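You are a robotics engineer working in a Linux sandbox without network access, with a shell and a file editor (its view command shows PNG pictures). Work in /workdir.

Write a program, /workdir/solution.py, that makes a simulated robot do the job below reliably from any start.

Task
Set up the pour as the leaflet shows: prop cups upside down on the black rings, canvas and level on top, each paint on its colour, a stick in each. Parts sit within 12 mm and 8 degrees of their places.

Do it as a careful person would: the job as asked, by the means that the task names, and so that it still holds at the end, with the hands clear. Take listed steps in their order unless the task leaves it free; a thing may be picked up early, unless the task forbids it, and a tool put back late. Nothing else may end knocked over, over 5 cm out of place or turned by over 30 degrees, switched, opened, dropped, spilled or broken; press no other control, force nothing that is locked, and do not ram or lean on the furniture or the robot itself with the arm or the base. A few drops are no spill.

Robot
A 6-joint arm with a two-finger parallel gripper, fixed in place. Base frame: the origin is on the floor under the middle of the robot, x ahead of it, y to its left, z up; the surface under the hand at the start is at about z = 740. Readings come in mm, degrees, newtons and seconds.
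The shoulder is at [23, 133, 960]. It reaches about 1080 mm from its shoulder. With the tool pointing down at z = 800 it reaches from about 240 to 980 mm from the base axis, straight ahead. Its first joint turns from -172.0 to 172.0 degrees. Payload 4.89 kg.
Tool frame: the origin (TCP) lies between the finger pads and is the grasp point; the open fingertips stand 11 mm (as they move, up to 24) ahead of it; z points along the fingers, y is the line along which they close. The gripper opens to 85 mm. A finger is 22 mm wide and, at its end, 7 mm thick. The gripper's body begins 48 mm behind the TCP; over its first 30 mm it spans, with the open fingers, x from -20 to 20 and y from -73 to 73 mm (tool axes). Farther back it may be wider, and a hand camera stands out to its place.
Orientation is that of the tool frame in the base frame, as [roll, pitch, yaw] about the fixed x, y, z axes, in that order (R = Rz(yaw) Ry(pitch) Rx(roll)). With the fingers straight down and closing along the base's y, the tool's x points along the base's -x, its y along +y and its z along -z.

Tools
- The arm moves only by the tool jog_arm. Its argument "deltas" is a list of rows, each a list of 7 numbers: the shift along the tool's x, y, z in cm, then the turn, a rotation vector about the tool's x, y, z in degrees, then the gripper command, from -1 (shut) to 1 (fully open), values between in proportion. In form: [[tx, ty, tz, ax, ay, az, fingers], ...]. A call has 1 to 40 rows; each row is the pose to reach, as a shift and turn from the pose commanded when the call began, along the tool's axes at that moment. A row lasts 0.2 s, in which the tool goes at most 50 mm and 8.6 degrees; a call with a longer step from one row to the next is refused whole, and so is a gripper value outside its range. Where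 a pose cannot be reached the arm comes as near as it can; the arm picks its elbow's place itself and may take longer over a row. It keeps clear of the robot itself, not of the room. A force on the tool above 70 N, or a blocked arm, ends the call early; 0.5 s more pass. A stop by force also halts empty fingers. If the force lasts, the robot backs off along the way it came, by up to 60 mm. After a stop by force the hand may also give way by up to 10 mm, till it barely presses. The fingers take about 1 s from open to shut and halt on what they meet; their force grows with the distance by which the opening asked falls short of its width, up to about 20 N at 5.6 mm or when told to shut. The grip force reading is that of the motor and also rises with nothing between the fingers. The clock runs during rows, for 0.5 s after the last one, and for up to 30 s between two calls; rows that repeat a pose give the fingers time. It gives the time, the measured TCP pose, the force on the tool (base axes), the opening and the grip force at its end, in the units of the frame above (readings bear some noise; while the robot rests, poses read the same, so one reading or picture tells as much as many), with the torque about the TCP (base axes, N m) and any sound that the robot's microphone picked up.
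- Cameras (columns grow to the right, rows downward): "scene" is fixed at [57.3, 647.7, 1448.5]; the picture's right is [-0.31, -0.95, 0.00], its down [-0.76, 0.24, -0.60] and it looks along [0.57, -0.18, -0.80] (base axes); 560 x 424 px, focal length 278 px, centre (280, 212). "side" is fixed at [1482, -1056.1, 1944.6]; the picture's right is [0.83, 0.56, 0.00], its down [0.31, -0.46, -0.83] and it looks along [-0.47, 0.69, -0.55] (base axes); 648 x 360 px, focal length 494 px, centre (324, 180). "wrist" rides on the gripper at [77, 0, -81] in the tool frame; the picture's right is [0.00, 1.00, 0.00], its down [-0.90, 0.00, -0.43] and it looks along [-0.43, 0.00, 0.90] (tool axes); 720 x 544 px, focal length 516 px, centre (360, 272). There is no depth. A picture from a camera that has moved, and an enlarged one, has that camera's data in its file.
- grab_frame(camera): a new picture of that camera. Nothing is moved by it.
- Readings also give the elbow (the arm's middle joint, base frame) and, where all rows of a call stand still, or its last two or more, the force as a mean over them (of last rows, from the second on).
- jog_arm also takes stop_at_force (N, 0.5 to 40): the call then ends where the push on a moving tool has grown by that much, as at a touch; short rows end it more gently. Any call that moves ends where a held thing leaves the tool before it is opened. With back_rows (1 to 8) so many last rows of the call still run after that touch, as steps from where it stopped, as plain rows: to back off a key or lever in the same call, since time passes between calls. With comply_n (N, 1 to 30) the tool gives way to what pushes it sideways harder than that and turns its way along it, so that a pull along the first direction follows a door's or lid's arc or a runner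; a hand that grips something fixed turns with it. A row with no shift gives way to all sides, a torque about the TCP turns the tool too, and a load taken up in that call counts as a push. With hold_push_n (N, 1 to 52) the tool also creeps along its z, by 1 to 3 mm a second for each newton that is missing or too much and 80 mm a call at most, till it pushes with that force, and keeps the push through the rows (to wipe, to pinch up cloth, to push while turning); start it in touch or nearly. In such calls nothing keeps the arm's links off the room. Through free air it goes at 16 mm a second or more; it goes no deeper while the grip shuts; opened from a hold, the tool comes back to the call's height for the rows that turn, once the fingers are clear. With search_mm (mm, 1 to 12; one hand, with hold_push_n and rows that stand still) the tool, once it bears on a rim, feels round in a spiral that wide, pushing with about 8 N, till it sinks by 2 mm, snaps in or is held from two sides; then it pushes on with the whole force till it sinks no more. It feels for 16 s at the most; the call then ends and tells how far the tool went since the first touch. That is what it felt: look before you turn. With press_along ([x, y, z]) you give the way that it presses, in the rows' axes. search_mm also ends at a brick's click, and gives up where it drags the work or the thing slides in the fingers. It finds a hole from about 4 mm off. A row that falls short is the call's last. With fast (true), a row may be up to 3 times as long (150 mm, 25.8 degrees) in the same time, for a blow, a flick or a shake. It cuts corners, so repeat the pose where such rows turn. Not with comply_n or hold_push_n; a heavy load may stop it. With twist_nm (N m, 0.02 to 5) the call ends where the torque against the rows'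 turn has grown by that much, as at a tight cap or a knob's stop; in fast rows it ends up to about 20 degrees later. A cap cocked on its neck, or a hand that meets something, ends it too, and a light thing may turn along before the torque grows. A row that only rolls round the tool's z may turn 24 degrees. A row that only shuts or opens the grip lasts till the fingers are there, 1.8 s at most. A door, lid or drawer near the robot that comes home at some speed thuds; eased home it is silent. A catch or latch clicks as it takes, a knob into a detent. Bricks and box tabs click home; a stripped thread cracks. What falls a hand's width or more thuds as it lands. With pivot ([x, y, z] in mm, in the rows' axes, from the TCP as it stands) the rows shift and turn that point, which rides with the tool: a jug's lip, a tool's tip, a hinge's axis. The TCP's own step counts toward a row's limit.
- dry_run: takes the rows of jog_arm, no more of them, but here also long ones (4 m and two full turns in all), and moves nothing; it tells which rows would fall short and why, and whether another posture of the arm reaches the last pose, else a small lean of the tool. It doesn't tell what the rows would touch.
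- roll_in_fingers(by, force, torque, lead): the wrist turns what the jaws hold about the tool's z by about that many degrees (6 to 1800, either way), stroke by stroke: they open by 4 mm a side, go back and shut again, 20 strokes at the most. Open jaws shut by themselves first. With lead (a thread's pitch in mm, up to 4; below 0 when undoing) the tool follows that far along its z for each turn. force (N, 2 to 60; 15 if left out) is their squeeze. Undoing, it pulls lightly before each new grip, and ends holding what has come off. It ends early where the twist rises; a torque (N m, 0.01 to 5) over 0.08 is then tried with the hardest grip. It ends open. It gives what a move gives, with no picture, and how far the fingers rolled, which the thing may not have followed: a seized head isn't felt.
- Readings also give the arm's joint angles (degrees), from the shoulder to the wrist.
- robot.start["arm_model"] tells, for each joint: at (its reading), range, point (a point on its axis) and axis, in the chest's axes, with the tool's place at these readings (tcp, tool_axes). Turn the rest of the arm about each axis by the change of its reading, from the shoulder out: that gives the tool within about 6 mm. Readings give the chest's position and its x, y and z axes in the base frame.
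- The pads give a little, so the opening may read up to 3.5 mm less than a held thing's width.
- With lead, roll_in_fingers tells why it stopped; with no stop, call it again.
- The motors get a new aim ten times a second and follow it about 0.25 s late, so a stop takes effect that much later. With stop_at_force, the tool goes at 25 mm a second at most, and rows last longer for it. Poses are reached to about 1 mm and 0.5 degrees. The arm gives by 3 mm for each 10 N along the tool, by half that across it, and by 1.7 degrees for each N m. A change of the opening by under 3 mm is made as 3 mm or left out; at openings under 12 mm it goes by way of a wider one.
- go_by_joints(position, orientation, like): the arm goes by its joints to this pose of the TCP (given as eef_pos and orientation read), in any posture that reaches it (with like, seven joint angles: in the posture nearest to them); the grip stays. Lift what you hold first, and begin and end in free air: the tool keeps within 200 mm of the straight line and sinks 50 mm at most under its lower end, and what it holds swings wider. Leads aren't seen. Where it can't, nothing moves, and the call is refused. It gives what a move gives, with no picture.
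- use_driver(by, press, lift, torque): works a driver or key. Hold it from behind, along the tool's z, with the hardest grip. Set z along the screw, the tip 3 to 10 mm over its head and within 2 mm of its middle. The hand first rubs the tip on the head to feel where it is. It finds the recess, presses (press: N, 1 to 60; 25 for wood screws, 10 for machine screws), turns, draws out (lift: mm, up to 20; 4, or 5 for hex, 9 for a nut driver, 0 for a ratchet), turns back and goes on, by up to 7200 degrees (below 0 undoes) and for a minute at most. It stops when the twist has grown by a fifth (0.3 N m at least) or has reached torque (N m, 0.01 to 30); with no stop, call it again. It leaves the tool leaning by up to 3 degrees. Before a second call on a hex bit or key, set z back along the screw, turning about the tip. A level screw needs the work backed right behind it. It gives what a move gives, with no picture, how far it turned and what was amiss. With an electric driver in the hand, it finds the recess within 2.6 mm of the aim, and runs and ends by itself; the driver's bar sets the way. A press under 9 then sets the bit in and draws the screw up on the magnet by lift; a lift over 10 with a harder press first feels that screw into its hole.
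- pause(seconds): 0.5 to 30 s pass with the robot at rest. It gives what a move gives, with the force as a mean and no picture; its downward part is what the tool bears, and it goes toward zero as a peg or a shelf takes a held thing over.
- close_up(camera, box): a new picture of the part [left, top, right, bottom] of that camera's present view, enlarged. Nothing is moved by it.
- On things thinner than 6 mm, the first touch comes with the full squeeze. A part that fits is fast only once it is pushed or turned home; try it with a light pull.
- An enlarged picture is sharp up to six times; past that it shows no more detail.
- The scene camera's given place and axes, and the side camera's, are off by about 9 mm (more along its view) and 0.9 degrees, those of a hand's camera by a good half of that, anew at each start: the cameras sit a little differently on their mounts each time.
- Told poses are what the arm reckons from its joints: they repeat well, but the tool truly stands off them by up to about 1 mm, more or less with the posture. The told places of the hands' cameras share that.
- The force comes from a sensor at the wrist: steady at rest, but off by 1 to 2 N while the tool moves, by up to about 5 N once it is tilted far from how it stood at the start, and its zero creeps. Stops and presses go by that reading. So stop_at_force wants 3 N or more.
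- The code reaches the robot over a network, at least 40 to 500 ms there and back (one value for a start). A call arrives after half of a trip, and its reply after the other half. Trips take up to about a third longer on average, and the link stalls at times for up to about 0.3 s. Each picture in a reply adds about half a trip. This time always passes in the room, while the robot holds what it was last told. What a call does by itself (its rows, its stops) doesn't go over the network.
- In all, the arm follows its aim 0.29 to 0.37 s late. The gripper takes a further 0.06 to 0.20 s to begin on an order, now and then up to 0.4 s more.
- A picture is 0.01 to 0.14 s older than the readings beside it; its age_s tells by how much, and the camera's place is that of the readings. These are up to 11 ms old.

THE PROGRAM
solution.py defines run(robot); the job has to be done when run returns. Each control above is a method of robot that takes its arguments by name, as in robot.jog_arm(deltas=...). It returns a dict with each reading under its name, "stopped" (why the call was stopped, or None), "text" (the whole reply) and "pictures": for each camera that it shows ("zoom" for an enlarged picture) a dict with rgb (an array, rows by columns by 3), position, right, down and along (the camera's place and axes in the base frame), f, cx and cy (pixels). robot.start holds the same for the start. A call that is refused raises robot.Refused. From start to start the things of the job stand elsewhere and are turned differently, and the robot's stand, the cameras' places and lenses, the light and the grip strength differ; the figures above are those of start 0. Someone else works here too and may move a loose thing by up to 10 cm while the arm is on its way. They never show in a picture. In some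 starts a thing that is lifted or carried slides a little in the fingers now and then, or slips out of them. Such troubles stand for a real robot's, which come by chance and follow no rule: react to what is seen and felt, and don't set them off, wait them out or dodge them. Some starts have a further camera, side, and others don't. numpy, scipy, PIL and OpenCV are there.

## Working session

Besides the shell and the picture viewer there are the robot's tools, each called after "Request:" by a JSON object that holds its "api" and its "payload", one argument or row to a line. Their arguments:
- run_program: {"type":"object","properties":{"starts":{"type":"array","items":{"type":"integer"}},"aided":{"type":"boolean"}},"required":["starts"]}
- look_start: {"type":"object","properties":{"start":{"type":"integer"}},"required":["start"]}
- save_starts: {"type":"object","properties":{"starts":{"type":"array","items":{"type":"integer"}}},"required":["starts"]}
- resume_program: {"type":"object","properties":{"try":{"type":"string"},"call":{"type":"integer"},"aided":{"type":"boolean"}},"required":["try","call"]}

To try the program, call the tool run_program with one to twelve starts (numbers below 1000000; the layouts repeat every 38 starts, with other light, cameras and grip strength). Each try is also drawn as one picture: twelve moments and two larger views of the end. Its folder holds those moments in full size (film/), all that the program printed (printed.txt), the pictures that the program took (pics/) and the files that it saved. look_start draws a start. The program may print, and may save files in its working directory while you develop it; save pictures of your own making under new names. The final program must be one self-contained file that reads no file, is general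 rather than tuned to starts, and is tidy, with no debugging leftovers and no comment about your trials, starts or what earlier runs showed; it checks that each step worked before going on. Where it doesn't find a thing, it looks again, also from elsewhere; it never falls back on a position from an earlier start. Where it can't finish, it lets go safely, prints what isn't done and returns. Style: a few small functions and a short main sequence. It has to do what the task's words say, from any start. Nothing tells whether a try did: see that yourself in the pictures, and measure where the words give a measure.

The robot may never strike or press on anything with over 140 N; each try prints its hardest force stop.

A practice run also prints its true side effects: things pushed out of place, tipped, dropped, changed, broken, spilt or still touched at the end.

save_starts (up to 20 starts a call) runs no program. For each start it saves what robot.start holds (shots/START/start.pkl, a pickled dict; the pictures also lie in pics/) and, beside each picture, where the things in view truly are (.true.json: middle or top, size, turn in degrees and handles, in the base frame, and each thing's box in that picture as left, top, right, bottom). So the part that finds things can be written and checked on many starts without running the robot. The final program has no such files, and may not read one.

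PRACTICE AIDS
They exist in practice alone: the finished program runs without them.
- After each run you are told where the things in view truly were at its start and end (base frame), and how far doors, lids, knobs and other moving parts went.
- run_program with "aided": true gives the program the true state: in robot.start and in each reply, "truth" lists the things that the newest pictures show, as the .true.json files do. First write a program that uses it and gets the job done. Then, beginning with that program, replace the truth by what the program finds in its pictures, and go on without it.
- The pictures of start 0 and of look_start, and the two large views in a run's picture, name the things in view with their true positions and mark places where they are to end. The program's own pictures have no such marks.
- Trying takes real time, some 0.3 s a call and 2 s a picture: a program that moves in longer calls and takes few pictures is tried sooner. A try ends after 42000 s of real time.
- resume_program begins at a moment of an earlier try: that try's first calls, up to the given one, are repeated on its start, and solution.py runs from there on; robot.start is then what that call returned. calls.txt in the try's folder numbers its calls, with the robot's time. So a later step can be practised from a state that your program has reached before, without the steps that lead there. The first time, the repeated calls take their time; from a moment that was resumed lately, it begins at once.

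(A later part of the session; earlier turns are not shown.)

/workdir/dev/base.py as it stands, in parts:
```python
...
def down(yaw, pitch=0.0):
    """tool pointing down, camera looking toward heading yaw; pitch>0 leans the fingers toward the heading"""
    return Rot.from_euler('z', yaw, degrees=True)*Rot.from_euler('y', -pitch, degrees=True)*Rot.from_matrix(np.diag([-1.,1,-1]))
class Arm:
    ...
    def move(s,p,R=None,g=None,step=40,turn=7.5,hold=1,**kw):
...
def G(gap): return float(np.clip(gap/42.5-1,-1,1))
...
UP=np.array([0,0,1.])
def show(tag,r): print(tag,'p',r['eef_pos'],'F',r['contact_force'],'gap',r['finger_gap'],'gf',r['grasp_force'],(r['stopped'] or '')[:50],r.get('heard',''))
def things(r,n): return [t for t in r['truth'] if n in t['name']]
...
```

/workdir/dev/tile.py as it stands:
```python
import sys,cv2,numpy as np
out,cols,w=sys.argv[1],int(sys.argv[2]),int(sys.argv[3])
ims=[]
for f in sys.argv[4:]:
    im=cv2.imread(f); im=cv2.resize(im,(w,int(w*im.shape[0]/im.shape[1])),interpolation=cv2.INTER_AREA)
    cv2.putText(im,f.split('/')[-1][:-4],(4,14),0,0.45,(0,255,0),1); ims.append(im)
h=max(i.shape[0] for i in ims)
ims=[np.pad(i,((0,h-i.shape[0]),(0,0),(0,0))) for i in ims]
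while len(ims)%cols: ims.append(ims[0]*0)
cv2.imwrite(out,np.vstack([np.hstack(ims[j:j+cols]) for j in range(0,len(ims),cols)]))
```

Request:
{"api": "run_program", "payload": {
  "starts": [0,5,8],
  "aided": true
}}

```text
start 0: the program ran to its end; ended at 108 s after 76 calls; force stops 0; side effects: none; picture: runs/010_start0/film.png
truly, at the start (base frame, mm): marked pouring tray middle [480.0, 392.0, 746.0], turned -53.0 degrees; empty prop cup middle [352.0, 653.0, 768.0], turned -44.0 degrees; empty prop cup middle [269.0, 738.0, 768.0], turned -51.0 degrees; empty prop cup middle [441.0, 739.0, 768.0], turned -45.0 degrees; empty prop cup middle [407.0, 865.0, 768.0], turned -79.0 degrees; oblong blank canvas middle [248.0, 564.0, 788.0], turned -44.0 degrees; pocket level middle [652.0, 511.0, 754.0], turned 111.0 degrees; pink banded cup middle [930.0, 258.0, 768.0], turned -115.0 degrees; short stir stick middle [765.0, 282.0, 803.0], turned -45.0 degrees; blue banded cup middle [770.0, -38.0, 768.0], turned 178.0 degrees; short stir stick middle [793.0, 253.0, 803.0], turned -45.0 degrees; purple banded cup middle [849.0, 317.0, 768.0], turned -25.0 degrees; short stir stick middle [819.0, 227.0, 803.0], turned 135.0 degrees; teal banded cup middle [797.0, 124.0, 768.0], turned 148.0 degrees; short stir stick middle [847.0, 199.0, 803.0], turned 135.0 degrees; stick holder middle [806.0, 240.0, 758.0], turned -45.0 degrees
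truly, at the end (base frame, mm): marked pouring tray middle [480.0, 392.0, 746.0], turned -53.0 degrees; empty prop cup middle [352.0, 652.0, 768.0], turned -41.0 degrees; empty prop cup middle [270.0, 738.0, 768.0], turned -57.0 degrees; empty prop cup middle [441.0, 739.0, 768.0], turned -43.0 degrees; empty prop cup middle [407.0, 865.0, 768.0], turned -79.0 degrees; oblong blank canvas middle [248.0, 564.0, 788.0], turned -44.0 degrees; pocket level middle [652.0, 511.0, 754.0], turned 111.0 degrees; pink banded cup middle [930.0, 258.0, 768.0], turned -115.0 degrees; blue banded cup middle [770.0, -38.0, 768.0], turned 178.0 degrees; purple banded cup middle [849.0, 317.0, 768.0], turned -25.0 degrees; teal banded cup middle [797.0, 124.0, 768.0], turned 148.0 degrees; leaflet middle [774.0, 626.0, 873.0], turned -52.0 degrees
813 [42, 33] dt 1.7 37.1/6.9>31.3/13.9 LEFT | 37.7/1.0>34.0/1.7 LEFT | 33.7/3.9>34.7/3.4 | 35.7/5.7>33.7/2.1 LEFT | 34.0/4.2>36.0/4.4 | 33.7/4.1>34.7/5.2
781 [50, 41.5] dt 2.5 42.2/7.2>45.2/6.5 | 44.9/6.2>43.2/0.0 LEFT | 47.3/1.7>38.8/8.4 LEFT | 44.5/5.9>42.2/14.8 LEFT | 41.5/2.5>41.5/2.9 | 47.9/1.2>51.7/0.1 LEFT
770 [54, 44.5] dt 1.6 47.3/4.9>47.6/0.0 LEFT | 44.9/2.5>44.9/3.0 | 44.9/2.8>44.9/2.8 | 45.2/2.8>44.9/3.0 | 47.9/6.0>40.5/10.8 LEFT | 42.2/13.6>45.9/1.6

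start 5: the program ran to its end; ended at 123 s after 76 calls; force stops 0; side effects: pour prop2 broken; picture: runs/010_start5/film.png
truly, at the start (base frame, mm): marked pouring tray middle [430.0, 435.0, 746.0], turned -45.0 degrees; empty prop cup middle [439.0, 716.0, 768.0], turned -77.0 degrees; empty prop cup middle [270.0, 734.0, 768.0], turned -79.0 degrees; empty prop cup middle [359.0, 765.0, 768.0], turned -53.0 degrees; empty prop cup middle [386.0, 864.0, 768.0], turned -21.0 degrees; oblong blank canvas middle [189.0, 594.0, 788.0], turned -42.0 degrees; pocket level middle [617.0, 529.0, 754.0], turned 72.0 degrees; pink banded cup middle [670.0, 97.0, 768.0], turned 122.0 degrees; short stir stick middle [745.0, 261.0, 803.0], turned -39.0 degrees; blue banded cup middle [591.0, 160.0, 768.0], turned 164.0 degrees; short stir stick middle [776.0, 236.0, 803.0], turned -39.0 degrees; purple banded cup middle [698.0, 189.0, 768.0], turned -120.0 degrees; short stir stick middle [804.0, 213.0, 803.0], turned 141.0 degrees; teal banded cup middle [775.0, 57.0, 768.0], turned 148.0 degrees; short stir stick middle [835.0, 187.0, 803.0], turned 141.0 degrees; stick holder middle [790.0, 224.0, 758.0], turned -39.0 degrees
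truly, at the end (base frame, mm): marked pouring tray middle [430.0, 435.0, 746.0], turned -45.0 degrees; empty prop cup middle [439.0, 716.0, 768.0], turned -74.0 degrees; empty prop cup middle [270.0, 734.0, 768.0], turned -81.0 degrees; empty prop cup middle [359.0, 765.0, 768.0], turned -54.0 degrees; empty prop cup middle [386.0, 864.0, 768.0], turned -21.0 degrees; oblong blank canvas middle [189.0, 594.0, 788.0], turned -42.0 degrees; pocket level middle [617.0, 529.0, 754.0], turned 72.0 degrees; pink banded cup middle [670.0, 97.0, 768.0], turned 122.0 degrees; blue banded cup middle [591.0, 160.0, 768.0], turned 164.0 degrees; purple banded cup middle [698.0, 189.0, 768.0], turned -120.0 degrees; teal banded cup middle [775.0, 57.0, 768.0], turned 148.0 degrees; canvas rest block middle [189.0, 594.0, 760.0], turned -42.0 degrees; leaflet middle [683.0, 751.0, 873.0], turned -46.0 degrees
813 [42, 33] dt 2.0 31.5/24.6>33.6/3.6 CRACK | 33.6/1.5>33.6/2.0 | 32.9/2.2>32.9/2.0 | 33.6/2.2>33.2/1.5 | 32.9/2.2>32.9/1.6 | 33.2/1.9>33.2/1.2
781 [50, 41.5] dt 1.7 44.8/2.8>42.4/2.6 LEFT | 45.6/0.2>42.4/2.2 LEFT | 42.0/2.6>42.0/1.9 | 42.8/2.6>42.8/3.6 LEFT | 42.0/2.0>42.0/2.0 | 41.6/2.4>41.6/2.2
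770 [54, 44.5] dt 1.8 45.6/3.7>46.0/3.0 | 45.6/3.3>45.6/4.0 | 46.0/3.1>46.0/2.8 | 45.6/3.5>46.0/3.5 | 46.0/3.4>46.0/2.8 | 46.0/4.1>46.0/3.2

start 8: the program ran to its end; ended at 118 s after 76 calls; force stops 0; side effects: pour prop1 broken; picture: runs/010_start8/film.png
truly, at the start (base frame, mm): marked pouring tray middle [379.0, 405.0, 746.0], turned -49.0 degrees; empty prop cup middle [245.0, 689.0, 768.0], turned -63.0 degrees; empty prop cup middle [152.0, 770.0, 768.0], turned -48.0 degrees; empty prop cup middle [360.0, 738.0, 768.0], turned -43.0 degrees; empty prop cup middle [295.0, 816.0, 768.0], turned -75.0 degrees; oblong blank canvas middle [128.0, 575.0, 788.0], turned -68.0 degrees; pocket level middle [456.0, 650.0, 754.0], turned -22.0 degrees; pink banded cup middle [672.0, 243.0, 768.0], turned 108.0 degrees; short stir stick middle [663.0, 421.0, 803.0], turned -37.0 degrees; blue banded cup middle [596.0, 131.0, 768.0], turned -1.0 degrees; short stir stick middle [695.0, 397.0, 803.0], turned -37.0 degrees; purple banded cup middle [799.0, 268.0, 768.0], turned 26.0 degrees; short stir stick middle [724.0, 375.0, 803.0], turned 143.0 degrees; teal banded cup middle [790.0, 143.0, 768.0], turned 153.0 degrees; short stir stick middle [756.0, 350.0, 803.0], turned 143.0 degrees; stick holder middle [710.0, 386.0, 758.0], turned -37.0 degrees
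truly, at the end (base frame, mm): marked pouring tray middle [379.0, 405.0, 746.0], turned -49.0 degrees; empty prop cup middle [245.0, 689.0, 768.0], turned -62.0 degrees; empty prop cup middle [152.0, 770.0, 768.0], turned -49.0 degrees; empty prop cup middle [360.0, 739.0, 768.0], turned -38.0 degrees; empty prop cup middle [295.0, 816.0, 768.0], turned -75.0 degrees; oblong blank canvas middle [128.0, 575.0, 788.0], turned -68.0 degrees; pocket level middle [456.0, 650.0, 754.0], turned -22.0 degrees; pink banded cup middle [672.0, 243.0, 768.0], turned 108.0 degrees; blue banded cup middle [596.0, 131.0, 768.0], turned -1.0 degrees; short stir stick middle [695.0, 397.0, 803.0], turned -37.0 degrees; purple banded cup middle [799.0, 268.0, 768.0], turned 26.0 degrees; short stir stick middle [724.0, 375.0, 803.0], turned 143.0 degrees; teal banded cup middle [790.0, 143.0, 768.0], turned 153.0 degrees; short stir stick middle [756.0, 350.0, 803.0], turned 143.0 degrees; leaflet middle [653.0, 740.0, 873.0], turned -50.0 degrees; canvas rest block middle [128.0, 575.0, 760.0], turned -68.0 degrees
813 [42, 33] dt 2.1 33.1/12.1>35.6/8.6 CRACK | 33.5/2.7>33.5/1.5 | 37.4/0.6>33.1/1.3 LEFT | 34.9/7.2>33.1/1.3 LEFT | 33.5/2.1>33.5/1.4 | 33.1/1.9>33.1/1.7
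781 [50, 41.5] dt 2.1 42.8/2.0>42.5/1.7 LEFT | 42.1/1.8>42.1/1.9 | 41.0/2.1>41.0/2.5 | 41.0/2.0>41.0/1.8 | 41.8/3.1>41.0/2.3 | 40.7/2.6>40.7/2.6
770 [54, 44.5] dt 1.7 43.6/5.3>43.6/4.3 | 45.7/2.8>45.7/2.8 | 43.6/3.9>43.6/4.1 | 45.4/2.8>45.4/2.8 | 43.9/4.1>43.9/3.9 | 43.2/4.2>43.2/3.6
```

```bash
cd /workdir && python3 - <<'E'
import cv2,numpy as np,glob
W=sorted(glob.glob('/workdir/runs/010_start0/pics/*wrist.png'))[1:]
W=[w for i,w in enumerate(W) if i%3]
I=[cv2.imread(z)[150:544,140:580] for z in W]
cv2.imwrite('/workdir/dev/t.png',np.vstack([np.hstack(I[0::2]),np.hstack(I[1::2])]))
E
```

```text
(no output)
```

View /workdir/dev/t.png

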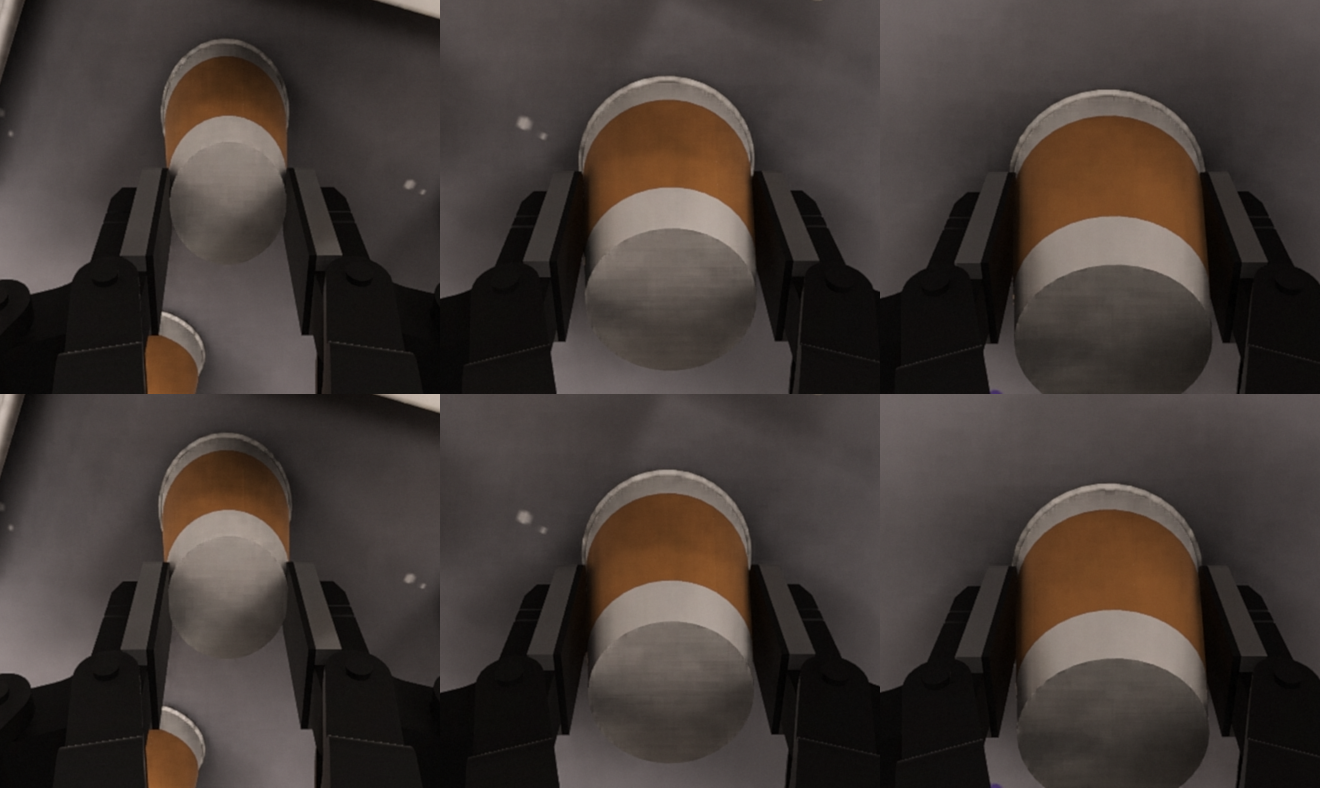

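```bash
cd /workdir && cat dev/base.py > solution.py; cat >> solution.py <<'E'

def run(robot):
    a=Arm(robot); S=robot.start
    r=a.move([420,550,1000],down(45,0))
    print(list(robot.grab_frame(camera='wrist').keys())); r=robot.dry_run(deltas=[[0,0,0,0,0,0,1]]); print(r)
    P=sorted(things(S,'prop'),key=lambda t:np.hypot(*t['centre'][:2]))
    plans=[(793,[47,38])]
    for c,(z,seq) in zip(P,plans):
        p=np.array(c['centre'])*[1,1,0]; h=np.degrees(np.arctan2(p[1],p[0]))
        a.move(p+UP*880,down(h),G(62))
        a.move(p+UP*z,step=20)
        a.last=r=robot.jog_arm(deltas=[[0,0,0,0,0,0,G(s)] for s in seq]); show('',r)
        for k in range(24):
            r=robot.grab_frame(camera='wrist')
        for k in range(20):
            r=robot.pause(seconds=0.5); print(r['t'],r['finger_gap'],r['grasp_force'],r['contact_force'][2],end=' | ')
        a.g=G(38)
        show('lift',a.move(p+UP*(z+10),step=2))
        for k in range(10):
            r=robot.pause(seconds=0.5); print(r['t'],r['finger_gap'],r['grasp_force'],r['contact_force'][2],end=' | ')
E
```

```text
(no output)
```

Request:
{"api": "run_program", "payload": {
  "starts": [0],
  "aided": true
}}

```text
start 0: the program ran to its end; ended at 48 s after 61 calls; force stops 0; side effects: pour prop1 is still touched; picture: runs/011_start0/film.png
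truly, at the start (base frame, mm): marked pouring tray middle [480.0, 392.0, 746.0], turned -53.0 degrees; empty prop cup middle [352.0, 653.0, 768.0], turned -44.0 degrees; empty prop cup middle [269.0, 738.0, 768.0], turned -51.0 degrees; empty prop cup middle [441.0, 739.0, 768.0], turned -45.0 degrees; empty prop cup middle [407.0, 865.0, 768.0], turned -79.0 degrees; oblong blank canvas middle [248.0, 564.0, 788.0], turned -44.0 degrees; pocket level middle [652.0, 511.0, 754.0], turned 111.0 degrees; pink banded cup middle [930.0, 258.0, 768.0], turned -115.0 degrees; short stir stick middle [765.0, 282.0, 803.0], turned -45.0 degrees; blue banded cup middle [770.0, -38.0, 768.0], turned 178.0 degrees; short stir stick middle [793.0, 253.0, 803.0], turned -45.0 degrees; purple banded cup middle [849.0, 317.0, 768.0], turned -25.0 degrees; short stir stick middle [819.0, 227.0, 803.0], turned 135.0 degrees; teal banded cup middle [797.0, 124.0, 768.0], turned 148.0 degrees; short stir stick middle [847.0, 199.0, 803.0], turned 135.0 degrees; stick holder middle [806.0, 240.0, 758.0], turned -45.0 degrees
truly, at the end (base frame, mm): marked pouring tray middle [480.0, 392.0, 746.0], turned -53.0 degrees; empty prop cup middle [352.0, 653.0, 778.0], turned -42.0 degrees; empty prop cup middle [269.0, 738.0, 768.0], turned -51.0 degrees; empty prop cup middle [441.0, 739.0, 768.0], turned -45.0 degrees; empty prop cup middle [407.0, 865.0, 768.0], turned -79.0 degrees; oblong blank canvas middle [248.0, 564.0, 788.0], turned -44.0 degrees; pocket level middle [652.0, 511.0, 754.0], turned 111.0 degrees; pink banded cup middle [930.0, 258.0, 768.0], turned -115.0 degrees; blue banded cup middle [770.0, -38.0, 768.0], turned 178.0 degrees; purple banded cup middle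 [849.0, 317.0, 768.0], turned -25.0 degrees; teal banded cup middle [797.0, 124.0, 768.0], turned 148.0 degrees; leaflet middle [774.0, 626.0, 873.0], turned -52.0 degrees
: 'marked pouring tray', 'centre': [480.0, 392.0, 746.0], 'size': [420.0, 240.0, 12.0], 'yaw': -53.0, 'tilt': 0, 'foot_top_z': [740.0, 752.0]}, {'name': 'empty prop cup', 'centre': [352.0, 653.0, 768.0], 'size': [55.0, 54.0, 56.0], 'yaw': -44.0, 'tilt': 180, 'foot_top_z': [740.0, 796.0]}, {'name': 'empty prop cup', 'centre': [269.0, 738.0, 768.0], 'size': [55.0, 54.0, 56.0], 'yaw': -51.0, 'tilt': 180, 'foot_top_z': [740.0, 796.0]}, {'name': 'empty prop cup', 'centre': [441.0, 739.0, 768.0], 'size': [55.0, 54.0, 56.0], 'yaw': -45.0, 'tilt': 180, 'foot_top_z': [740.0, 796.0]}, {'name': 'empty prop cup', 'centre': [407.0, 865.0, 768.0], 'size': [55.0, 54.0, 56.0], 'yaw': -79.0, 'tilt': 180, 'foot_top_z': [740.0, 796.0]}, {'name': 'oblong blank canvas', 'centre': [248.0, 564.0, 788.0], 'size': [203.0, 152.0, 17.0], 'yaw': -44.0, 'tilt': 0, 'foot_top_z': [780.0, 797.0]}, {'name': 'pocket level', 'centre': [652.0, 511.0, 754.0], 'size': [100.0, 18.0, 28.0], 'yaw': 111.0, 'tilt': 0, 'foot_top_z': [740.0, 768.0]}, {'name': 'pink banded cup', 'centre': [930.0, 258.0, 768.0], 'size': [55.0, 54.0, 56.0], 'yaw': -115.0, 'tilt': 0, 'foot_top_z': [740.0, 796.0]}, {'name': 'blue banded cup', 'centre': [770.0, -38.0, 768.0], 'size': [55.0, 54.0, 56.0], 'yaw': 178.0, 'tilt': 0, 'foot_top_z': [740.0, 796.0]}, {'name': 'purple banded cup', 'centre': [849.0, 317.0, 768.0], 'size': [55.0, 54.0, 56.0], 'yaw': -25.0, 'tilt': 0, 'foot_top_z': [740.0, 796.0]}, {'name': 'teal banded cup', 'centre': [797.0, 124.0, 768.0], 'size': [55.0, 54.0, 56.0], 'yaw': 148.0, 'tilt': 0, 'foot_top_z': [740.0, 796.0]}, {'name': 'leaflet', 'centre':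 [774.0, 626.0, 873.0], 'size': [420.0, 193.0, 265.0], 'yaw': -52.0, 'tilt': 0, 'foot_top_z': [740.0, 1005.0]}], 'pictures': {}}
 p [352.5, 653.0, 792.4] F [-0.2, 0.0, 0.2] gap 41.5 gf 0.0  
14.3 38.8 1.9 0.1 | 15.4 38.8 1.4 0.5 | 16.6 38.8 1.7 0.4 | 17.7 38.8 1.7 0.3 | 18.8 38.8 2.1 0.4 | 19.9 38.8 2.4 0.4 | 21.0 38.8 2.0 0.5 | 22.1 38.8 2.7 0.4 | 23.2 38.8 2.0 0.3 | 24.3 38.8 1.8 0.1 | 25.4 38.8 2.3 0.1 | 26.5 38.8 2.2 0.4 | 27.6 38.8 2.1 0.2 | 28.7 38.8 2.2 0.4 | 29.8 38.8 1.9 0.4 | 30.9 38.8 2.2 0.3 | 32.0 38.8 2.1 0.0 | 33.1 38.8 2.4 0.3 | 34.2 38.8 2.2 0.3 | 35.4 38.8 1.8 0.3 | lift p [352.3, 652.7, 802.8] F [-0.2, -0.3, 0.0] gap 38.8 gf 2.8  
38.4 38.8 2.6 0.0 | 39.5 38.8 2.0 -0.3 | 40.6 38.8 1.4 -0.1 | 41.7 38.8 2.1 0.0 | 42.8 38.8 2.0 -0.2 | 44.0 38.8 2.2 -0.2 | 45.1 38.8 2.1 -0.3 | 46.2 38.8 2.4 -0.2 | 47.3 38.8 2.4 -0.1 | 48.4 38.8 2.0 -0.2 |
```

```bash
cd /workdir && cut -c1-900 runs/011_start0/printed.txt; python3 - <<'E'
import cv2,numpy as np,glob
W=sorted(glob.glob('/workdir/runs/011_start0/pics/*wrist.png'))[2:]
I=[cv2.imread(z)[300:480,230:500] for z in W]
cv2.imwrite('/workdir/dev/t.png',np.vstack([np.hstack(I[k:k+6]) for k in range(0,24,6)]))
E
sed -n 6,12p runs/011_start0/calls.txt
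```

```text
['stopped', 'text', 'taken', 'truth', 'pictures']
{'stopped': None, 'text': 'every row is in reach', 'every row is in reach': '', 'truth': [{'name': 'marked pouring tray', 'centre': [480.0, 392.0, 746.0], 'size': [420.0, 240.0, 12.0], 'yaw': -53.0, 'tilt': 0, 'foot_top_z': [740.0, 752.0]}, {'name': 'empty prop cup', 'centre': [352.0, 653.0, 768.0], 'size': [55.0, 54.0, 56.0], 'yaw': -44.0, 'tilt': 180, 'foot_top_z': [740.0, 796.0]}, {'name': 'empty prop cup', 'centre': [269.0, 738.0, 768.0], 'size': [55.0, 54.0, 56.0], 'yaw': -51.0, 'tilt': 180, 'foot_top_z': [740.0, 796.0]}, {'name': 'empty prop cup', 'centre': [441.0, 739.0, 768.0], 'size': [55.0, 54.0, 56.0], 'yaw': -45.0, 'tilt': 180, 'foot_top_z': [740.0, 796.0]}, {'name': 'empty prop cup', 'centre': [407.0, 865.0, 768.0], 'size': [55.0, 54.0, 56.0], 'yaw': -79.0, 'tilt': 180, 'foot_top_z': [740.0, 796.0]}, {'name': 'oblong blank canvas', 'centre': [248.0, 564.0, 788.0], 'size': [2
 p [352.5, 653.0, 792.4] F [-0.2, 0.0, 0.2] gap 41.5 gf 0.0  
14.3 38.8 1.9 0.1 | 15.4 38.8 1.4 0.5 | 16.6 38.8 1.7 0.4 | 17.7 38.8 1.7 0.3 | 18.8 38.8 2.1 0.4 | 19.9 38.8 2.4 0.4 | 21.0 38.8 2.0 0.5 | 22.1 38.8 2.7 0.4 | 23.2 38.8 2.0 0.3 | 24.3 38.8 1.8 0.1 | 25.4 38.8 2.3 0.1 | 26.5 38.8 2.2 0.4 | 27.6 38.8 2.1 0.2 | 28.7 38.8 2.2 0.4 | 29.8 38.8 1.9 0.4 | 30.9 38.8 2.2 0.3 | 32.0 38.8 2.1 0.0 | 33.1 38.8 2.4 0.3 | 34.2 38.8 2.2 0.3 | 35.4 38.8 1.8 0.3 | lift p [352.3, 652.7, 802.8] F [-0.2, -0.3, 0.0] gap 38.8 gf 2.8  
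38.4 38.8 2.6 0.0 | 39.5 38.8 2.0 -0.3 | 40.6 38.8 1.4 -0.1 | 41.7 38.8 2.1 0.0 | 42.8 38.8 2.0 -0.2 | 44.0 38.8 2.2 -0.2 | 45.1 38.8 2.1 -0.3 | 46.2 38.8 2.4 -0.2 | 47.3 38.8 2.4 -0.1 | 48.4 38.8 2.0 -0.2 | 
6 9.2 s jog_arm
7 9.3 s grab_frame
8 9.4 s grab_frame
9 9.6 s grab_frame
10 9.8 s grab_frame
11 10.0 s grab_frame
12 10.1 s grab_frame
```

View /workdir/dev/t.png

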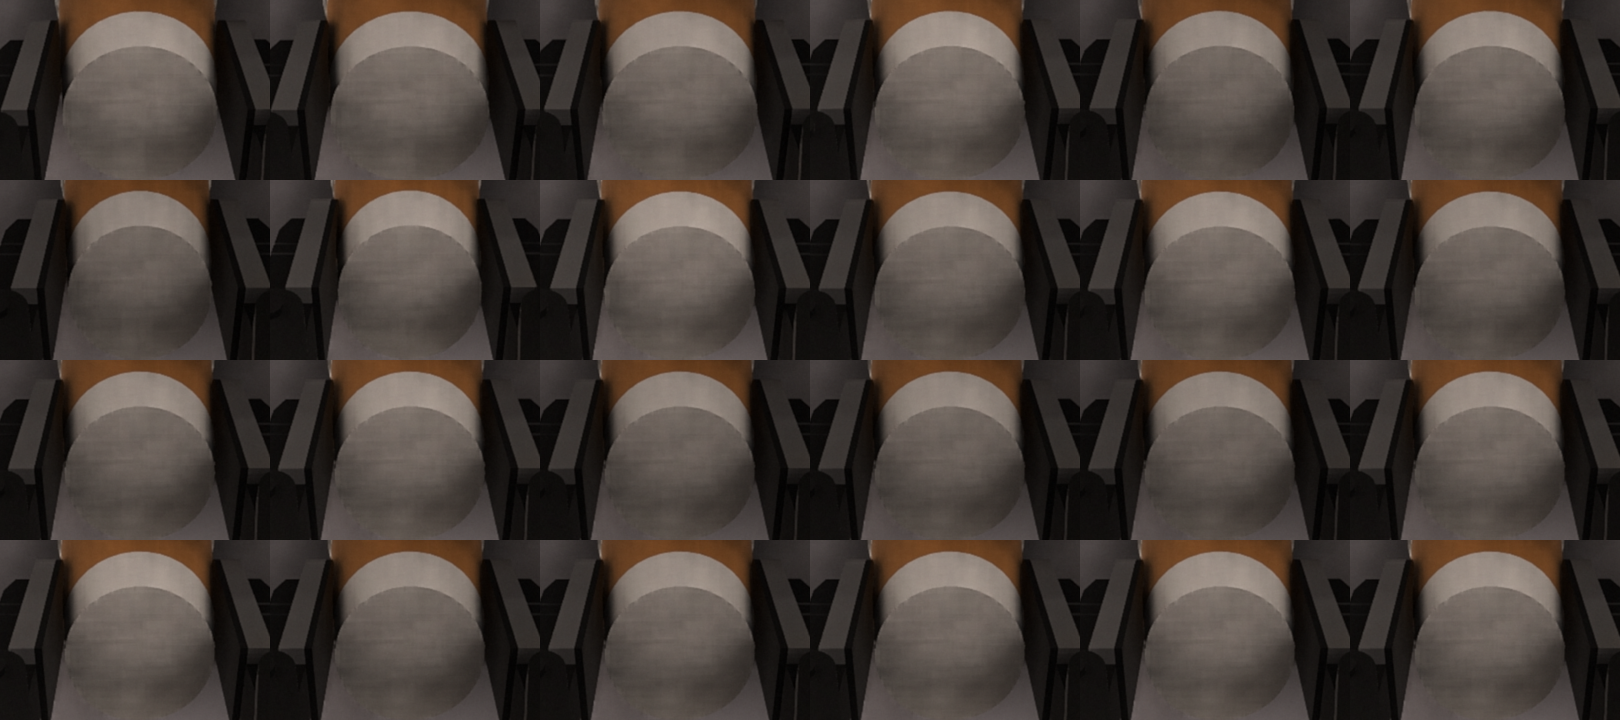

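```bash
cd /workdir && cat dev/base.py > solution.py; cat >> solution.py <<'E'

def fmt(*rs):
    return '>'.join('%.1f/%.1f'%(r['finger_gap'],r['grasp_force']) for r in rs)+' Fz%.1f'%rs[0]['contact_force'][2]+''.join(' LEFT' for r in rs if r['stopped'])+''.join(' CRACK' for r in rs if r.get('heard'))
def run(robot):
    a=Arm(robot); S=robot.start
    r=a.move([420,550,1000],down(45,0))
    P=sorted(things(S,'prop'),key=lambda t:np.hypot(*t['centre'][:2]))
    for c,(z0,gap,z,st) in zip(P,[(812,39.5,791,2),(803,42.5,780,4)]):
        p=np.array(c['centre'])*[1,1,0]; h=np.degrees(np.arctan2(p[1],p[0]))
        a.move(p+UP*880,down(h),G(62))
        t=things(robot.grab_frame(camera='wrist'),'prop'); p=min((np.array(x['centre'])*[1,1,0] for x in t),key=lambda x:np.linalg.norm(x-p))
        a.move(p+UP*880)
        out=[]
        for k in range(5):
            a.move(p+UP*z0,step=20)
            r0=a.move(a.p,g=G(gap),hold=0)
            r1=a.move(p+UP*z,step=st,hold=0); r2=robot.pause(seconds=0.5)
            r3=a.move(p+UP*(z+20),step=5,hold=0); a.move(p+UP*z,step=5)
            out.append('%.1f/%.1f '%(r0['finger_gap'],r0['grasp_force'])+fmt(r1,r2,r3))
            a.move(p+UP*z,g=G(60),hold=0)
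        print(z0,gap,z,' | '.join(out))
        a.move(p+UP*1000)
    Q=sorted(things(S,'banded'),key=lambda t:np.hypot(*t['centre'][:2]))
    for c,(z,seq) in zip(Q,[(790,[57,47.5]),(790,[56,53,50,47])]):
        p=np.array(c['centre'])*[1,1,0]; h=np.degrees(np.arctan2(p[1],p[0]))
        a.move(p+UP*1000,down(h),G(68))
        a.move(p+UP*900)
        t=things(robot.grab_frame(camera='wrist'),'banded'); p=min((np.array(x['centre'])*[1,1,0] for x in t),key=lambda x:np.linalg.norm(x-p))
        a.move(p+UP*900)
        a.move(p+UP*z,step=20)
        out=[]
        for k in range(6):
            a.last=r=robot.jog_arm(deltas=[[0,0,0,0,0,0,G(s)] for s in seq]); r2=robot.pause(seconds=0.5)
            out.append(fmt(r,r2))
            a.move(p+UP*z,g=G(66),hold=0)
        print(z,seq,' | '.join(out))
        a.move(p+UP*1000,step=20)
E
```

```text
(no output)
```

Request:
{"api": "run_program", "payload": {
  "starts": [0,5,8],
  "aided": true
}}

```text
start 0: the program ran to its end; ended at 212 s after 127 calls; force stops 0; side effects: none; picture: runs/012_start0/film.png
truly, at the start (base frame, mm): marked pouring tray middle [480.0, 392.0, 746.0], turned -53.0 degrees; empty prop cup middle [352.0, 653.0, 768.0], turned -44.0 degrees; empty prop cup middle [269.0, 738.0, 768.0], turned -51.0 degrees; empty prop cup middle [441.0, 739.0, 768.0], turned -45.0 degrees; empty prop cup middle [407.0, 865.0, 768.0], turned -79.0 degrees; oblong blank canvas middle [248.0, 564.0, 788.0], turned -44.0 degrees; pocket level middle [652.0, 511.0, 754.0], turned 111.0 degrees; pink banded cup middle [930.0, 258.0, 768.0], turned -115.0 degrees; short stir stick middle [765.0, 282.0, 803.0], turned -45.0 degrees; blue banded cup middle [770.0, -38.0, 768.0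], turned 178.0 degrees; short stir stick middle [793.0, 253.0, 803.0], turned -45.0 degrees; purple banded cup middle [849.0, 317.0, 768.0], turned -25.0 degrees; short stir stick middle [819.0, 227.0, 803.0], turned 135.0 degrees; teal banded cup middle [797.0, 124.0, 768.0], turned 148.0 degrees; short stir stick middle [847.0, 199.0, 803.0], turned 135.0 degrees; stick holder middle [806.0, 240.0, 758.0], turned -45.0 degrees
truly, at the end (base frame, mm): marked pouring tray middle [480.0, 392.0, 746.0], turned -53.0 degrees; empty prop cup middle [351.0, 651.0, 768.0], turned -41.0 degrees; empty prop cup middle [268.0, 736.0, 768.0], turned -58.0 degrees; empty prop cup middle [441.0, 739.0, 768.0], turned -45.0 degrees; empty prop cup middle [407.0, 865.0, 768.0], turned -79.0 degrees; oblong blank canvas middle [248.0, 564.0, 788.0], turned -44.0 degrees; pocket level middle [652.0, 511.0, 754.0], turned 111.0 degrees; pink banded cup middle [930.0, 258.0, 768.0], turned -115.0 degrees; short stir stick middle [765.0, 282.0, 803.0], turned -45.0 degrees; blue banded cup middle [770.0, -38.0, 768.0], turned 177.0 degrees; short stir stick middle [793.0, 253.0, 803.0], turned -45.0 degrees; purple banded cup middle [849.0, 317.0, 768.0], turned -25.0 degrees; short stir stick middle [819.0, 227.0, 803.0], turned 135.0 degrees; teal banded cup middle [797.0, 124.0, 768.0], turned 148.0 degrees; short stir stick middle [847.0, 199.0, 803.0], turned 135.0 degrees; stick holder middle [806.0, 240.0, 758.0], turned -45.0 degrees
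812 39.5 791 39.1/0.1 40.1/3.1>40.1/3.5>40.1/2.8 Fz3.6 | 40.1/0.2 40.5/3.1>40.5/2.8>44.9/1.4 Fz4.2 LEFT | 40.1/0.1 40.5/4.1>39.4/2.1>39.4/2.3 Fz1.3 | 39.4/0.1 38.4/3.6>38.4/3.6>38.1/3.0 Fz5.1 | 40.1/0.0 43.2/6.0>42.2/0.0>39.1/0.1 Fz0.0
803 42.5 780 42.8/0.0 43.5/5.2>42.2/9.6>42.5/0.0 Fz5.5 | 42.8/0.1 43.2/3.0>40.8/14.8>42.5/0.1 Fz3.5 | 42.8/0.0 43.2/3.0>48.3/1.2>52.7/0.7 Fz2.8 LEFT | 42.8/0.0 43.2/3.2>44.5/5.1>42.8/0.1 Fz3.6 LEFT | 42.8/0.0 43.2/2.5>52.4/0.0>42.5/0.1 Fz3.0
790 [57, 47.5] 49.3/3.5>49.3/3.3 Fz1.7 | 50.7/8.2>50.0/0.1 Fz0.9 LEFT | 50.0/4.8>47.6/4.0 Fz0.3 LEFT | 49.3/2.7>49.3/3.6 Fz1.4 | 45.6/13.7>49.3/5.4 Fz5.5 | 49.3/3.2>49.3/3.0 Fz1.9
790 [56, 53, 50, 47] 49.0/3.1>49.3/4.4 Fz0.1 | 49.6/9.9>49.0/9.6 Fz1.1 | 47.9/1.2>49.3/4.0 Fz0.5 | 56.4/0.0>49.0/3.8 Fz0.1 | 49.0/3.9>49.0/4.7 Fz1.6 | 49.3/4.0>49.3/3.9 Fz0.1

start 5: the program ran to its end; ended at 232 s after 127 calls; force stops 0; side effects: none; picture: runs/012_start5/film.png
truly, at the start (base frame, mm): marked pouring tray middle [430.0, 435.0, 746.0], turned -45.0 degrees; empty prop cup middle [439.0, 716.0, 768.0], turned -77.0 degrees; empty prop cup middle [270.0, 734.0, 768.0], turned -79.0 degrees; empty prop cup middle [359.0, 765.0, 768.0], turned -53.0 degrees; empty prop cup middle [386.0, 864.0, 768.0], turned -21.0 degrees; oblong blank canvas middle [189.0, 594.0, 788.0], turned -42.0 degrees; pocket level middle [617.0, 529.0, 754.0], turned 72.0 degrees; pink banded cup middle [670.0, 97.0, 768.0], turned 122.0 degrees; short stir stick middle [745.0, 261.0, 803.0], turned -39.0 degrees; blue banded cup middle [591.0, 160.0, 768.0], turned 164.0 degrees; short stir stick middle [776.0, 236.0, 803.0], turned -39.0 degrees; purple banded cup middle [698.0, 189.0, 768.0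], turned -120.0 degrees; short stir stick middle [804.0, 213.0, 803.0], turned 141.0 degrees; teal banded cup middle [775.0, 57.0, 768.0], turned 148.0 degrees; short stir stick middle [835.0, 187.0, 803.0], turned 141.0 degrees; stick holder middle [790.0, 224.0, 758.0], turned -39.0 degrees
truly, at the end (base frame, mm): marked pouring tray middle [430.0, 435.0, 746.0], turned -45.0 degrees; empty prop cup middle [438.0, 715.0, 768.0], turned -70.0 degrees; empty prop cup middle [269.0, 732.0, 768.0], turned -85.0 degrees; empty prop cup middle [359.0, 765.0, 768.0], turned -53.0 degrees; empty prop cup middle [386.0, 864.0, 768.0], turned -21.0 degrees; oblong blank canvas middle [189.0, 594.0, 788.0], turned -42.0 degrees; pocket level middle [617.0, 529.0, 754.0], turned 72.0 degrees; pink banded cup middle [670.0, 98.0, 768.0], turned 121.0 degrees; short stir stick middle [745.0, 261.0, 803.0], turned -39.0 degrees; blue banded cup middle [644.0, 197.0, 763.0], turned 41.0 degrees; short stir stick middle [776.0, 236.0, 803.0], turned -39.0 degrees; purple banded cup middle [698.0, 189.0, 768.0], turned -120.0 degrees; short stir stick middle [804.0, 213.0, 803.0], turned 141.0 degrees; teal banded cup middle [775.0, 57.0, 768.0], turned 148.0 degrees; short stir stick middle [835.0, 187.0, 803.0], turned 141.0 degrees; stick holder middle [790.0, 224.0, 758.0], turned -39.0 degrees
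812 39.5 791 39.1/0.0 40.5/3.4>40.5/2.7>40.5/2.2 Fz3.8 | 40.1/0.0 48.1/0.1>39.5/2.9>39.5/2.9 Fz0.1 | 39.5/0.0 40.5/3.5>40.5/2.5>40.5/2.2 Fz4.3 | 39.1/0.1 40.5/3.4>40.5/2.9>40.5/2.6 Fz7.6 | 40.1/0.1 40.5/2.8>40.5/2.8>40.5/2.1 Fz3.4
803 42.5 780 42.4/0.1 44.1/4.4>43.5/3.0>43.1/2.9 Fz8.2 | 42.4/0.0 43.5/4.2>43.1/2.2>43.1/1.8 Fz5.5 | 43.1/0.0 39.5/19.5>43.1/2.8>43.1/2.3 Fz3.5 | 43.1/0.0 45.6/9.4>43.5/2.0>43.1/2.4 Fz0.8 | 42.4/0.2 43.5/3.6>43.1/2.3>43.1/2.5 Fz5.3
790 [57, 47.5] 48.1/0.0>48.1/0.1 Fz0.6 | 48.1/0.1>48.1/0.1 Fz0.5 | 47.7/0.1>47.7/0.0 Fz0.6 | 47.7/0.1>47.7/0.0 Fz0.4 | 47.7/0.1>47.7/0.0 Fz0.5 | 47.7/0.1>47.7/0.0 Fz0.5
790 [56, 53, 50, 47] 46.0/23.3>48.1/4.0 Fz5.0 | 51.7/6.4>49.2/4.2 Fz0.8 LEFT | 48.8/2.8>48.1/3.4 Fz0.3 LEFT | 48.5/7.4>47.7/1.3 Fz1.4 LEFT | 48.8/6.7>49.2/5.8 Fz0.6 LEFT | 46.7/5.7>47.1/5.6 Fz3.0

start 8: the program ran to its end; ended at 222 s after 127 calls; force stops 0; side effects: none; picture: runs/012_start8/film.png
truly, at the start (base frame, mm): marked pouring tray middle [379.0, 405.0, 746.0], turned -49.0 degrees; empty prop cup middle [245.0, 689.0, 768.0], turned -63.0 degrees; empty prop cup middle [152.0, 770.0, 768.0], turned -48.0 degrees; empty prop cup middle [360.0, 738.0, 768.0], turned -43.0 degrees; empty prop cup middle [295.0, 816.0, 768.0], turned -75.0 degrees; oblong blank canvas middle [128.0, 575.0, 788.0], turned -68.0 degrees; pocket level middle [456.0, 650.0, 754.0], turned -22.0 degrees; pink banded cup middle [672.0, 243.0, 768.0], turned 108.0 degrees; short stir stick middle [663.0, 421.0, 803.0], turned -37.0 degrees; blue banded cup middle [596.0, 131.0, 768.0], turned -1.0 degrees; short stir stick middle [695.0, 397.0, 803.0], turned -37.0 degrees; purple banded cup middle [799.0, 268.0, 768.0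], turned 26.0 degrees; short stir stick middle [724.0, 375.0, 803.0], turned 143.0 degrees; teal banded cup middle [790.0, 143.0, 768.0], turned 153.0 degrees; short stir stick middle [756.0, 350.0, 803.0], turned 143.0 degrees; stick holder middle [710.0, 386.0, 758.0], turned -37.0 degrees
truly, at the end (base frame, mm): marked pouring tray middle [379.0, 405.0, 746.0], turned -49.0 degrees; empty prop cup middle [244.0, 688.0, 768.0], turned -58.0 degrees; empty prop cup middle [152.0, 768.0, 768.0], turned -50.0 degrees; empty prop cup middle [360.0, 738.0, 768.0], turned -43.0 degrees; empty prop cup middle [295.0, 816.0, 768.0], turned -75.0 degrees; oblong blank canvas middle [128.0, 575.0, 788.0], turned -68.0 degrees; pocket level middle [456.0, 650.0, 754.0], turned -22.0 degrees; pink banded cup middle [672.0, 242.0, 768.0], turned 107.0 degrees; short stir stick middle [663.0, 421.0, 803.0], turned -37.0 degrees; blue banded cup middle [596.0, 130.0, 768.0], turned -1.0 degrees; short stir stick middle [695.0, 397.0, 803.0], turned -37.0 degrees; purple banded cup middle [799.0, 268.0, 768.0], turned 26.0 degrees; short stir stick middle [724.0, 375.0, 803.0], turned 143.0 degrees; teal banded cup middle [790.0, 143.0, 768.0], turned 153.0 degrees; short stir stick middle [756.0, 350.0, 803.0], turned 143.0 degrees; stick holder middle [710.0, 386.0, 758.0], turned -37.0 degrees
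812 39.5 791 39.2/0.1 40.3/3.5>40.0/2.2>40.0/1.1 Fz4.9 | 40.0/0.0 40.0/2.6>40.0/1.7>40.0/1.8 Fz0.1 | 40.0/0.1 49.7/0.0>40.3/2.1>40.3/1.8 Fz0.5 | 39.2/0.0 40.0/2.4>40.0/2.5>40.0/2.1 Fz4.6 | 39.6/0.1 41.0/5.3>39.6/1.8>39.6/2.0 Fz0.4
short [152. 770. 780.] [152.2, 770.7, 783.1]
short [152. 770. 800.] [151.6, 769.6, 797.0]
803 42.5 780 42.5/0.1 43.6/3.5>43.2/2.3>42.8/1.9 Fz5.3 | 43.2/0.0 43.9/0.8>43.6/4.7>42.8/1.8 Fz0.5 | 42.8/0.1 51.8/0.3>43.2/1.8>43.2/2.2 Fz0.3 | 42.8/0.1 43.9/4.6>43.2/1.7>43.2/2.2 Fz0.0 | 42.1/0.1 43.2/3.9>42.8/2.1>42.8/1.5 Fz6.2
short [ 596.  131. 1000.] [599.0, 131.5, 996.5]
790 [57, 47.5] 49.3/3.7>49.3/4.1 Fz3.2 | 49.3/3.4>49.3/4.0 Fz3.0 | 49.0/1.9>49.0/2.0 Fz0.4 LEFT | 49.0/2.7>49.0/2.6 Fz1.8 | 48.2/2.5>49.0/3.2 Fz2.3 | 48.2/2.8>48.2/3.4 Fz1.9
790 [56, 53, 50, 47] 46.8/7.5>46.8/7.6 Fz3.4 | 48.2/1.9>48.2/2.0 Fz0.2 LEFT | 46.8/3.9>46.8/3.6 Fz2.7 | 46.8/3.7>46.8/3.8 Fz2.5 | 46.8/3.5>46.8/3.8 Fz2.5 | 46.8/3.5>46.8/4.1 Fz2.6
```

```bash
cd /workdir && ls runs/012_start5/pics/*wrist.png | tr '\n' ' '; sed -n 68,80p runs/012_start5/calls.txt | tr '\n' ';'; python3 dev/tile.py dev/t.png 4 420 $(ls runs/012_start5/pics/*wrist.png | tail -2) $(ls runs/012_start5/film/*.png | sed -n 6,11p)
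cat dev/base.py > solution.py; cat >> solution.py <<'E'

def edge(r):
    g=r['pictures']['wrist']['rgb'].astype(float).mean(2)
    return g[455:475].mean(0)
def run(robot):
    a=Arm(robot); S=robot.start
    r=a.move([420,550,1000],down(45,0))
    P=sorted(things(S,'prop'),key=lambda t:np.hypot(*t['centre'][:2]))
    log=[]
    for c,z,asks in ((P[0],793,(42,38,38,35)),(P[1],770,(47.5,44.5,41))):
        p=np.array(c['centre'])*[1,1,0]; h=np.degrees(np.arctan2(p[1],p[0]))
        a.move(p+UP*880,down(h),1)
        a.move(p+UP*z,step=20)
        for s in asks:
            r=robot.jog_arm(deltas=[[0,0,-0.02,0,0,0,G(s)]]); a.g=G(s)
            ims=[robot.grab_frame(camera='wrist')['pictures']['wrist']['rgb'][330:420,200:520] for k in range(18)]
            r2=robot.pause(seconds=0.5)
            log.append((z,s,r['t'],r['finger_gap'],r['grasp_force'],r2['t'],r2['finger_gap'],r2['grasp_force'],r2.get('heard'),ims))
            a.p=np.array(r2['eef_pos']); a.move(p+UP*z,g=1)
        a.move(p+UP*900,step=20)
    pickle.dump(log,open('wave.pkl','wb'))
E
```

```text
runs/012_start5/pics/000_wrist.png runs/012_start5/pics/004_wrist.png runs/012_start5/pics/055_wrist.png runs/012_start5/pics/106_wrist.png runs/012_start5/pics/134_wrist.png 68 125.3 s pause;69 127.1 s jog_arm;70 129.1 s jog_arm;71 130.4 s jog_arm;72 132.0 s jog_arm;73 133.6 s jog_arm;74 135.8 s jog_arm;75 137.1 s pause;76 138.9 s jog_arm;77 140.8 s jog_arm;78 142.4 s jog_arm;79 144.8 s jog_arm;80 149.0 s jog_arm;
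```

View /workdir/dev/t.png

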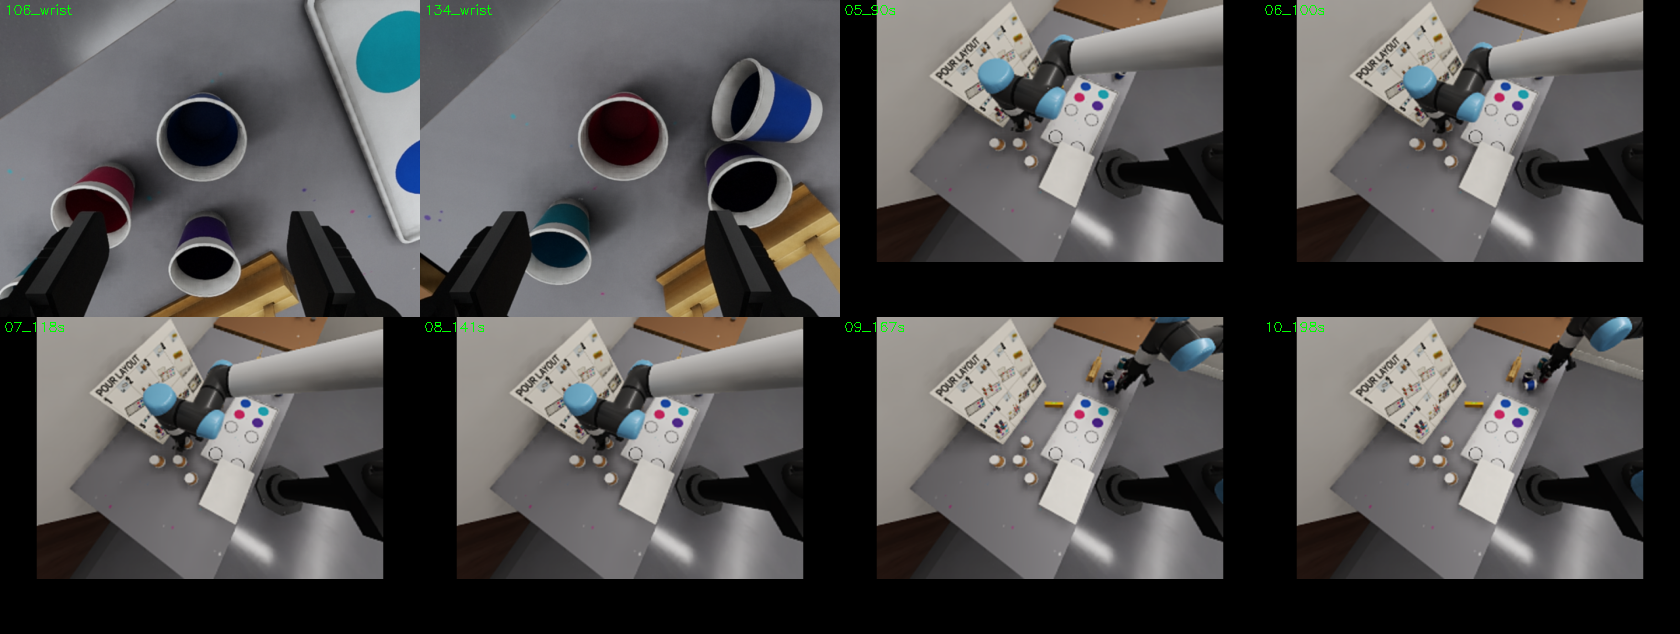

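Request:
{"api": "run_program", "payload": {
  "starts": [0],
  "aided": true
}}

```text
start 0: the program ran to its end; ended at 72 s after 154 calls; force stops 0; side effects: none; picture: runs/013_start0/film.png
truly, at the start (base frame, mm): marked pouring tray middle [480.0, 392.0, 746.0], turned -53.0 degrees; empty prop cup middle [352.0, 653.0, 768.0], turned -44.0 degrees; empty prop cup middle [269.0, 738.0, 768.0], turned -51.0 degrees; empty prop cup middle [441.0, 739.0, 768.0], turned -45.0 degrees; empty prop cup middle [407.0, 865.0, 768.0], turned -79.0 degrees; oblong blank canvas middle [248.0, 564.0, 788.0], turned -44.0 degrees; pocket level middle [652.0, 511.0, 754.0], turned 111.0 degrees; pink banded cup middle [930.0, 258.0, 768.0], turned -115.0 degrees; short stir stick middle [765.0, 282.0, 803.0], turned -45.0 degrees; blue banded cup middle [770.0, -38.0, 768.0], turned 178.0 degrees; short stir stick middle [793.0, 253.0, 803.0], turned -45.0 degrees; purple banded cup middle [849.0, 317.0, 768.0], turned -25.0 degrees; short stir stick middle [819.0, 227.0, 803.0], turned 135.0 degrees; teal banded cup middle [797.0, 124.0, 768.0], turned 148.0 degrees; short stir stick middle [847.0, 199.0, 803.0], turned 135.0 degrees; stick holder middle [806.0, 240.0, 758.0], turned -45.0 degrees
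truly, at the end (base frame, mm): marked pouring tray middle [480.0, 392.0, 746.0], turned -53.0 degrees; empty prop cup middle [351.0, 653.0, 768.0], turned -41.0 degrees; empty prop cup middle [268.0, 738.0, 768.0], turned -52.0 degrees; empty prop cup middle [441.0, 739.0, 768.0], turned -45.0 degrees; empty prop cup middle [407.0, 865.0, 768.0], turned -79.0 degrees; oblong blank canvas middle [248.0, 564.0, 788.0], turned -44.0 degrees; pocket level middle [652.0, 511.0, 754.0], turned 111.0 degrees; pink banded cup middle [930.0, 258.0, 768.0], turned -115.0 degrees; blue banded cup middle [770.0, -38.0, 768.0], turned 178.0 degrees; purple banded cup middle [849.0, 317.0, 768.0], turned -25.0 degrees; teal banded cup middle [797.0, 124.0, 768.0], turned 148.0 degrees
```

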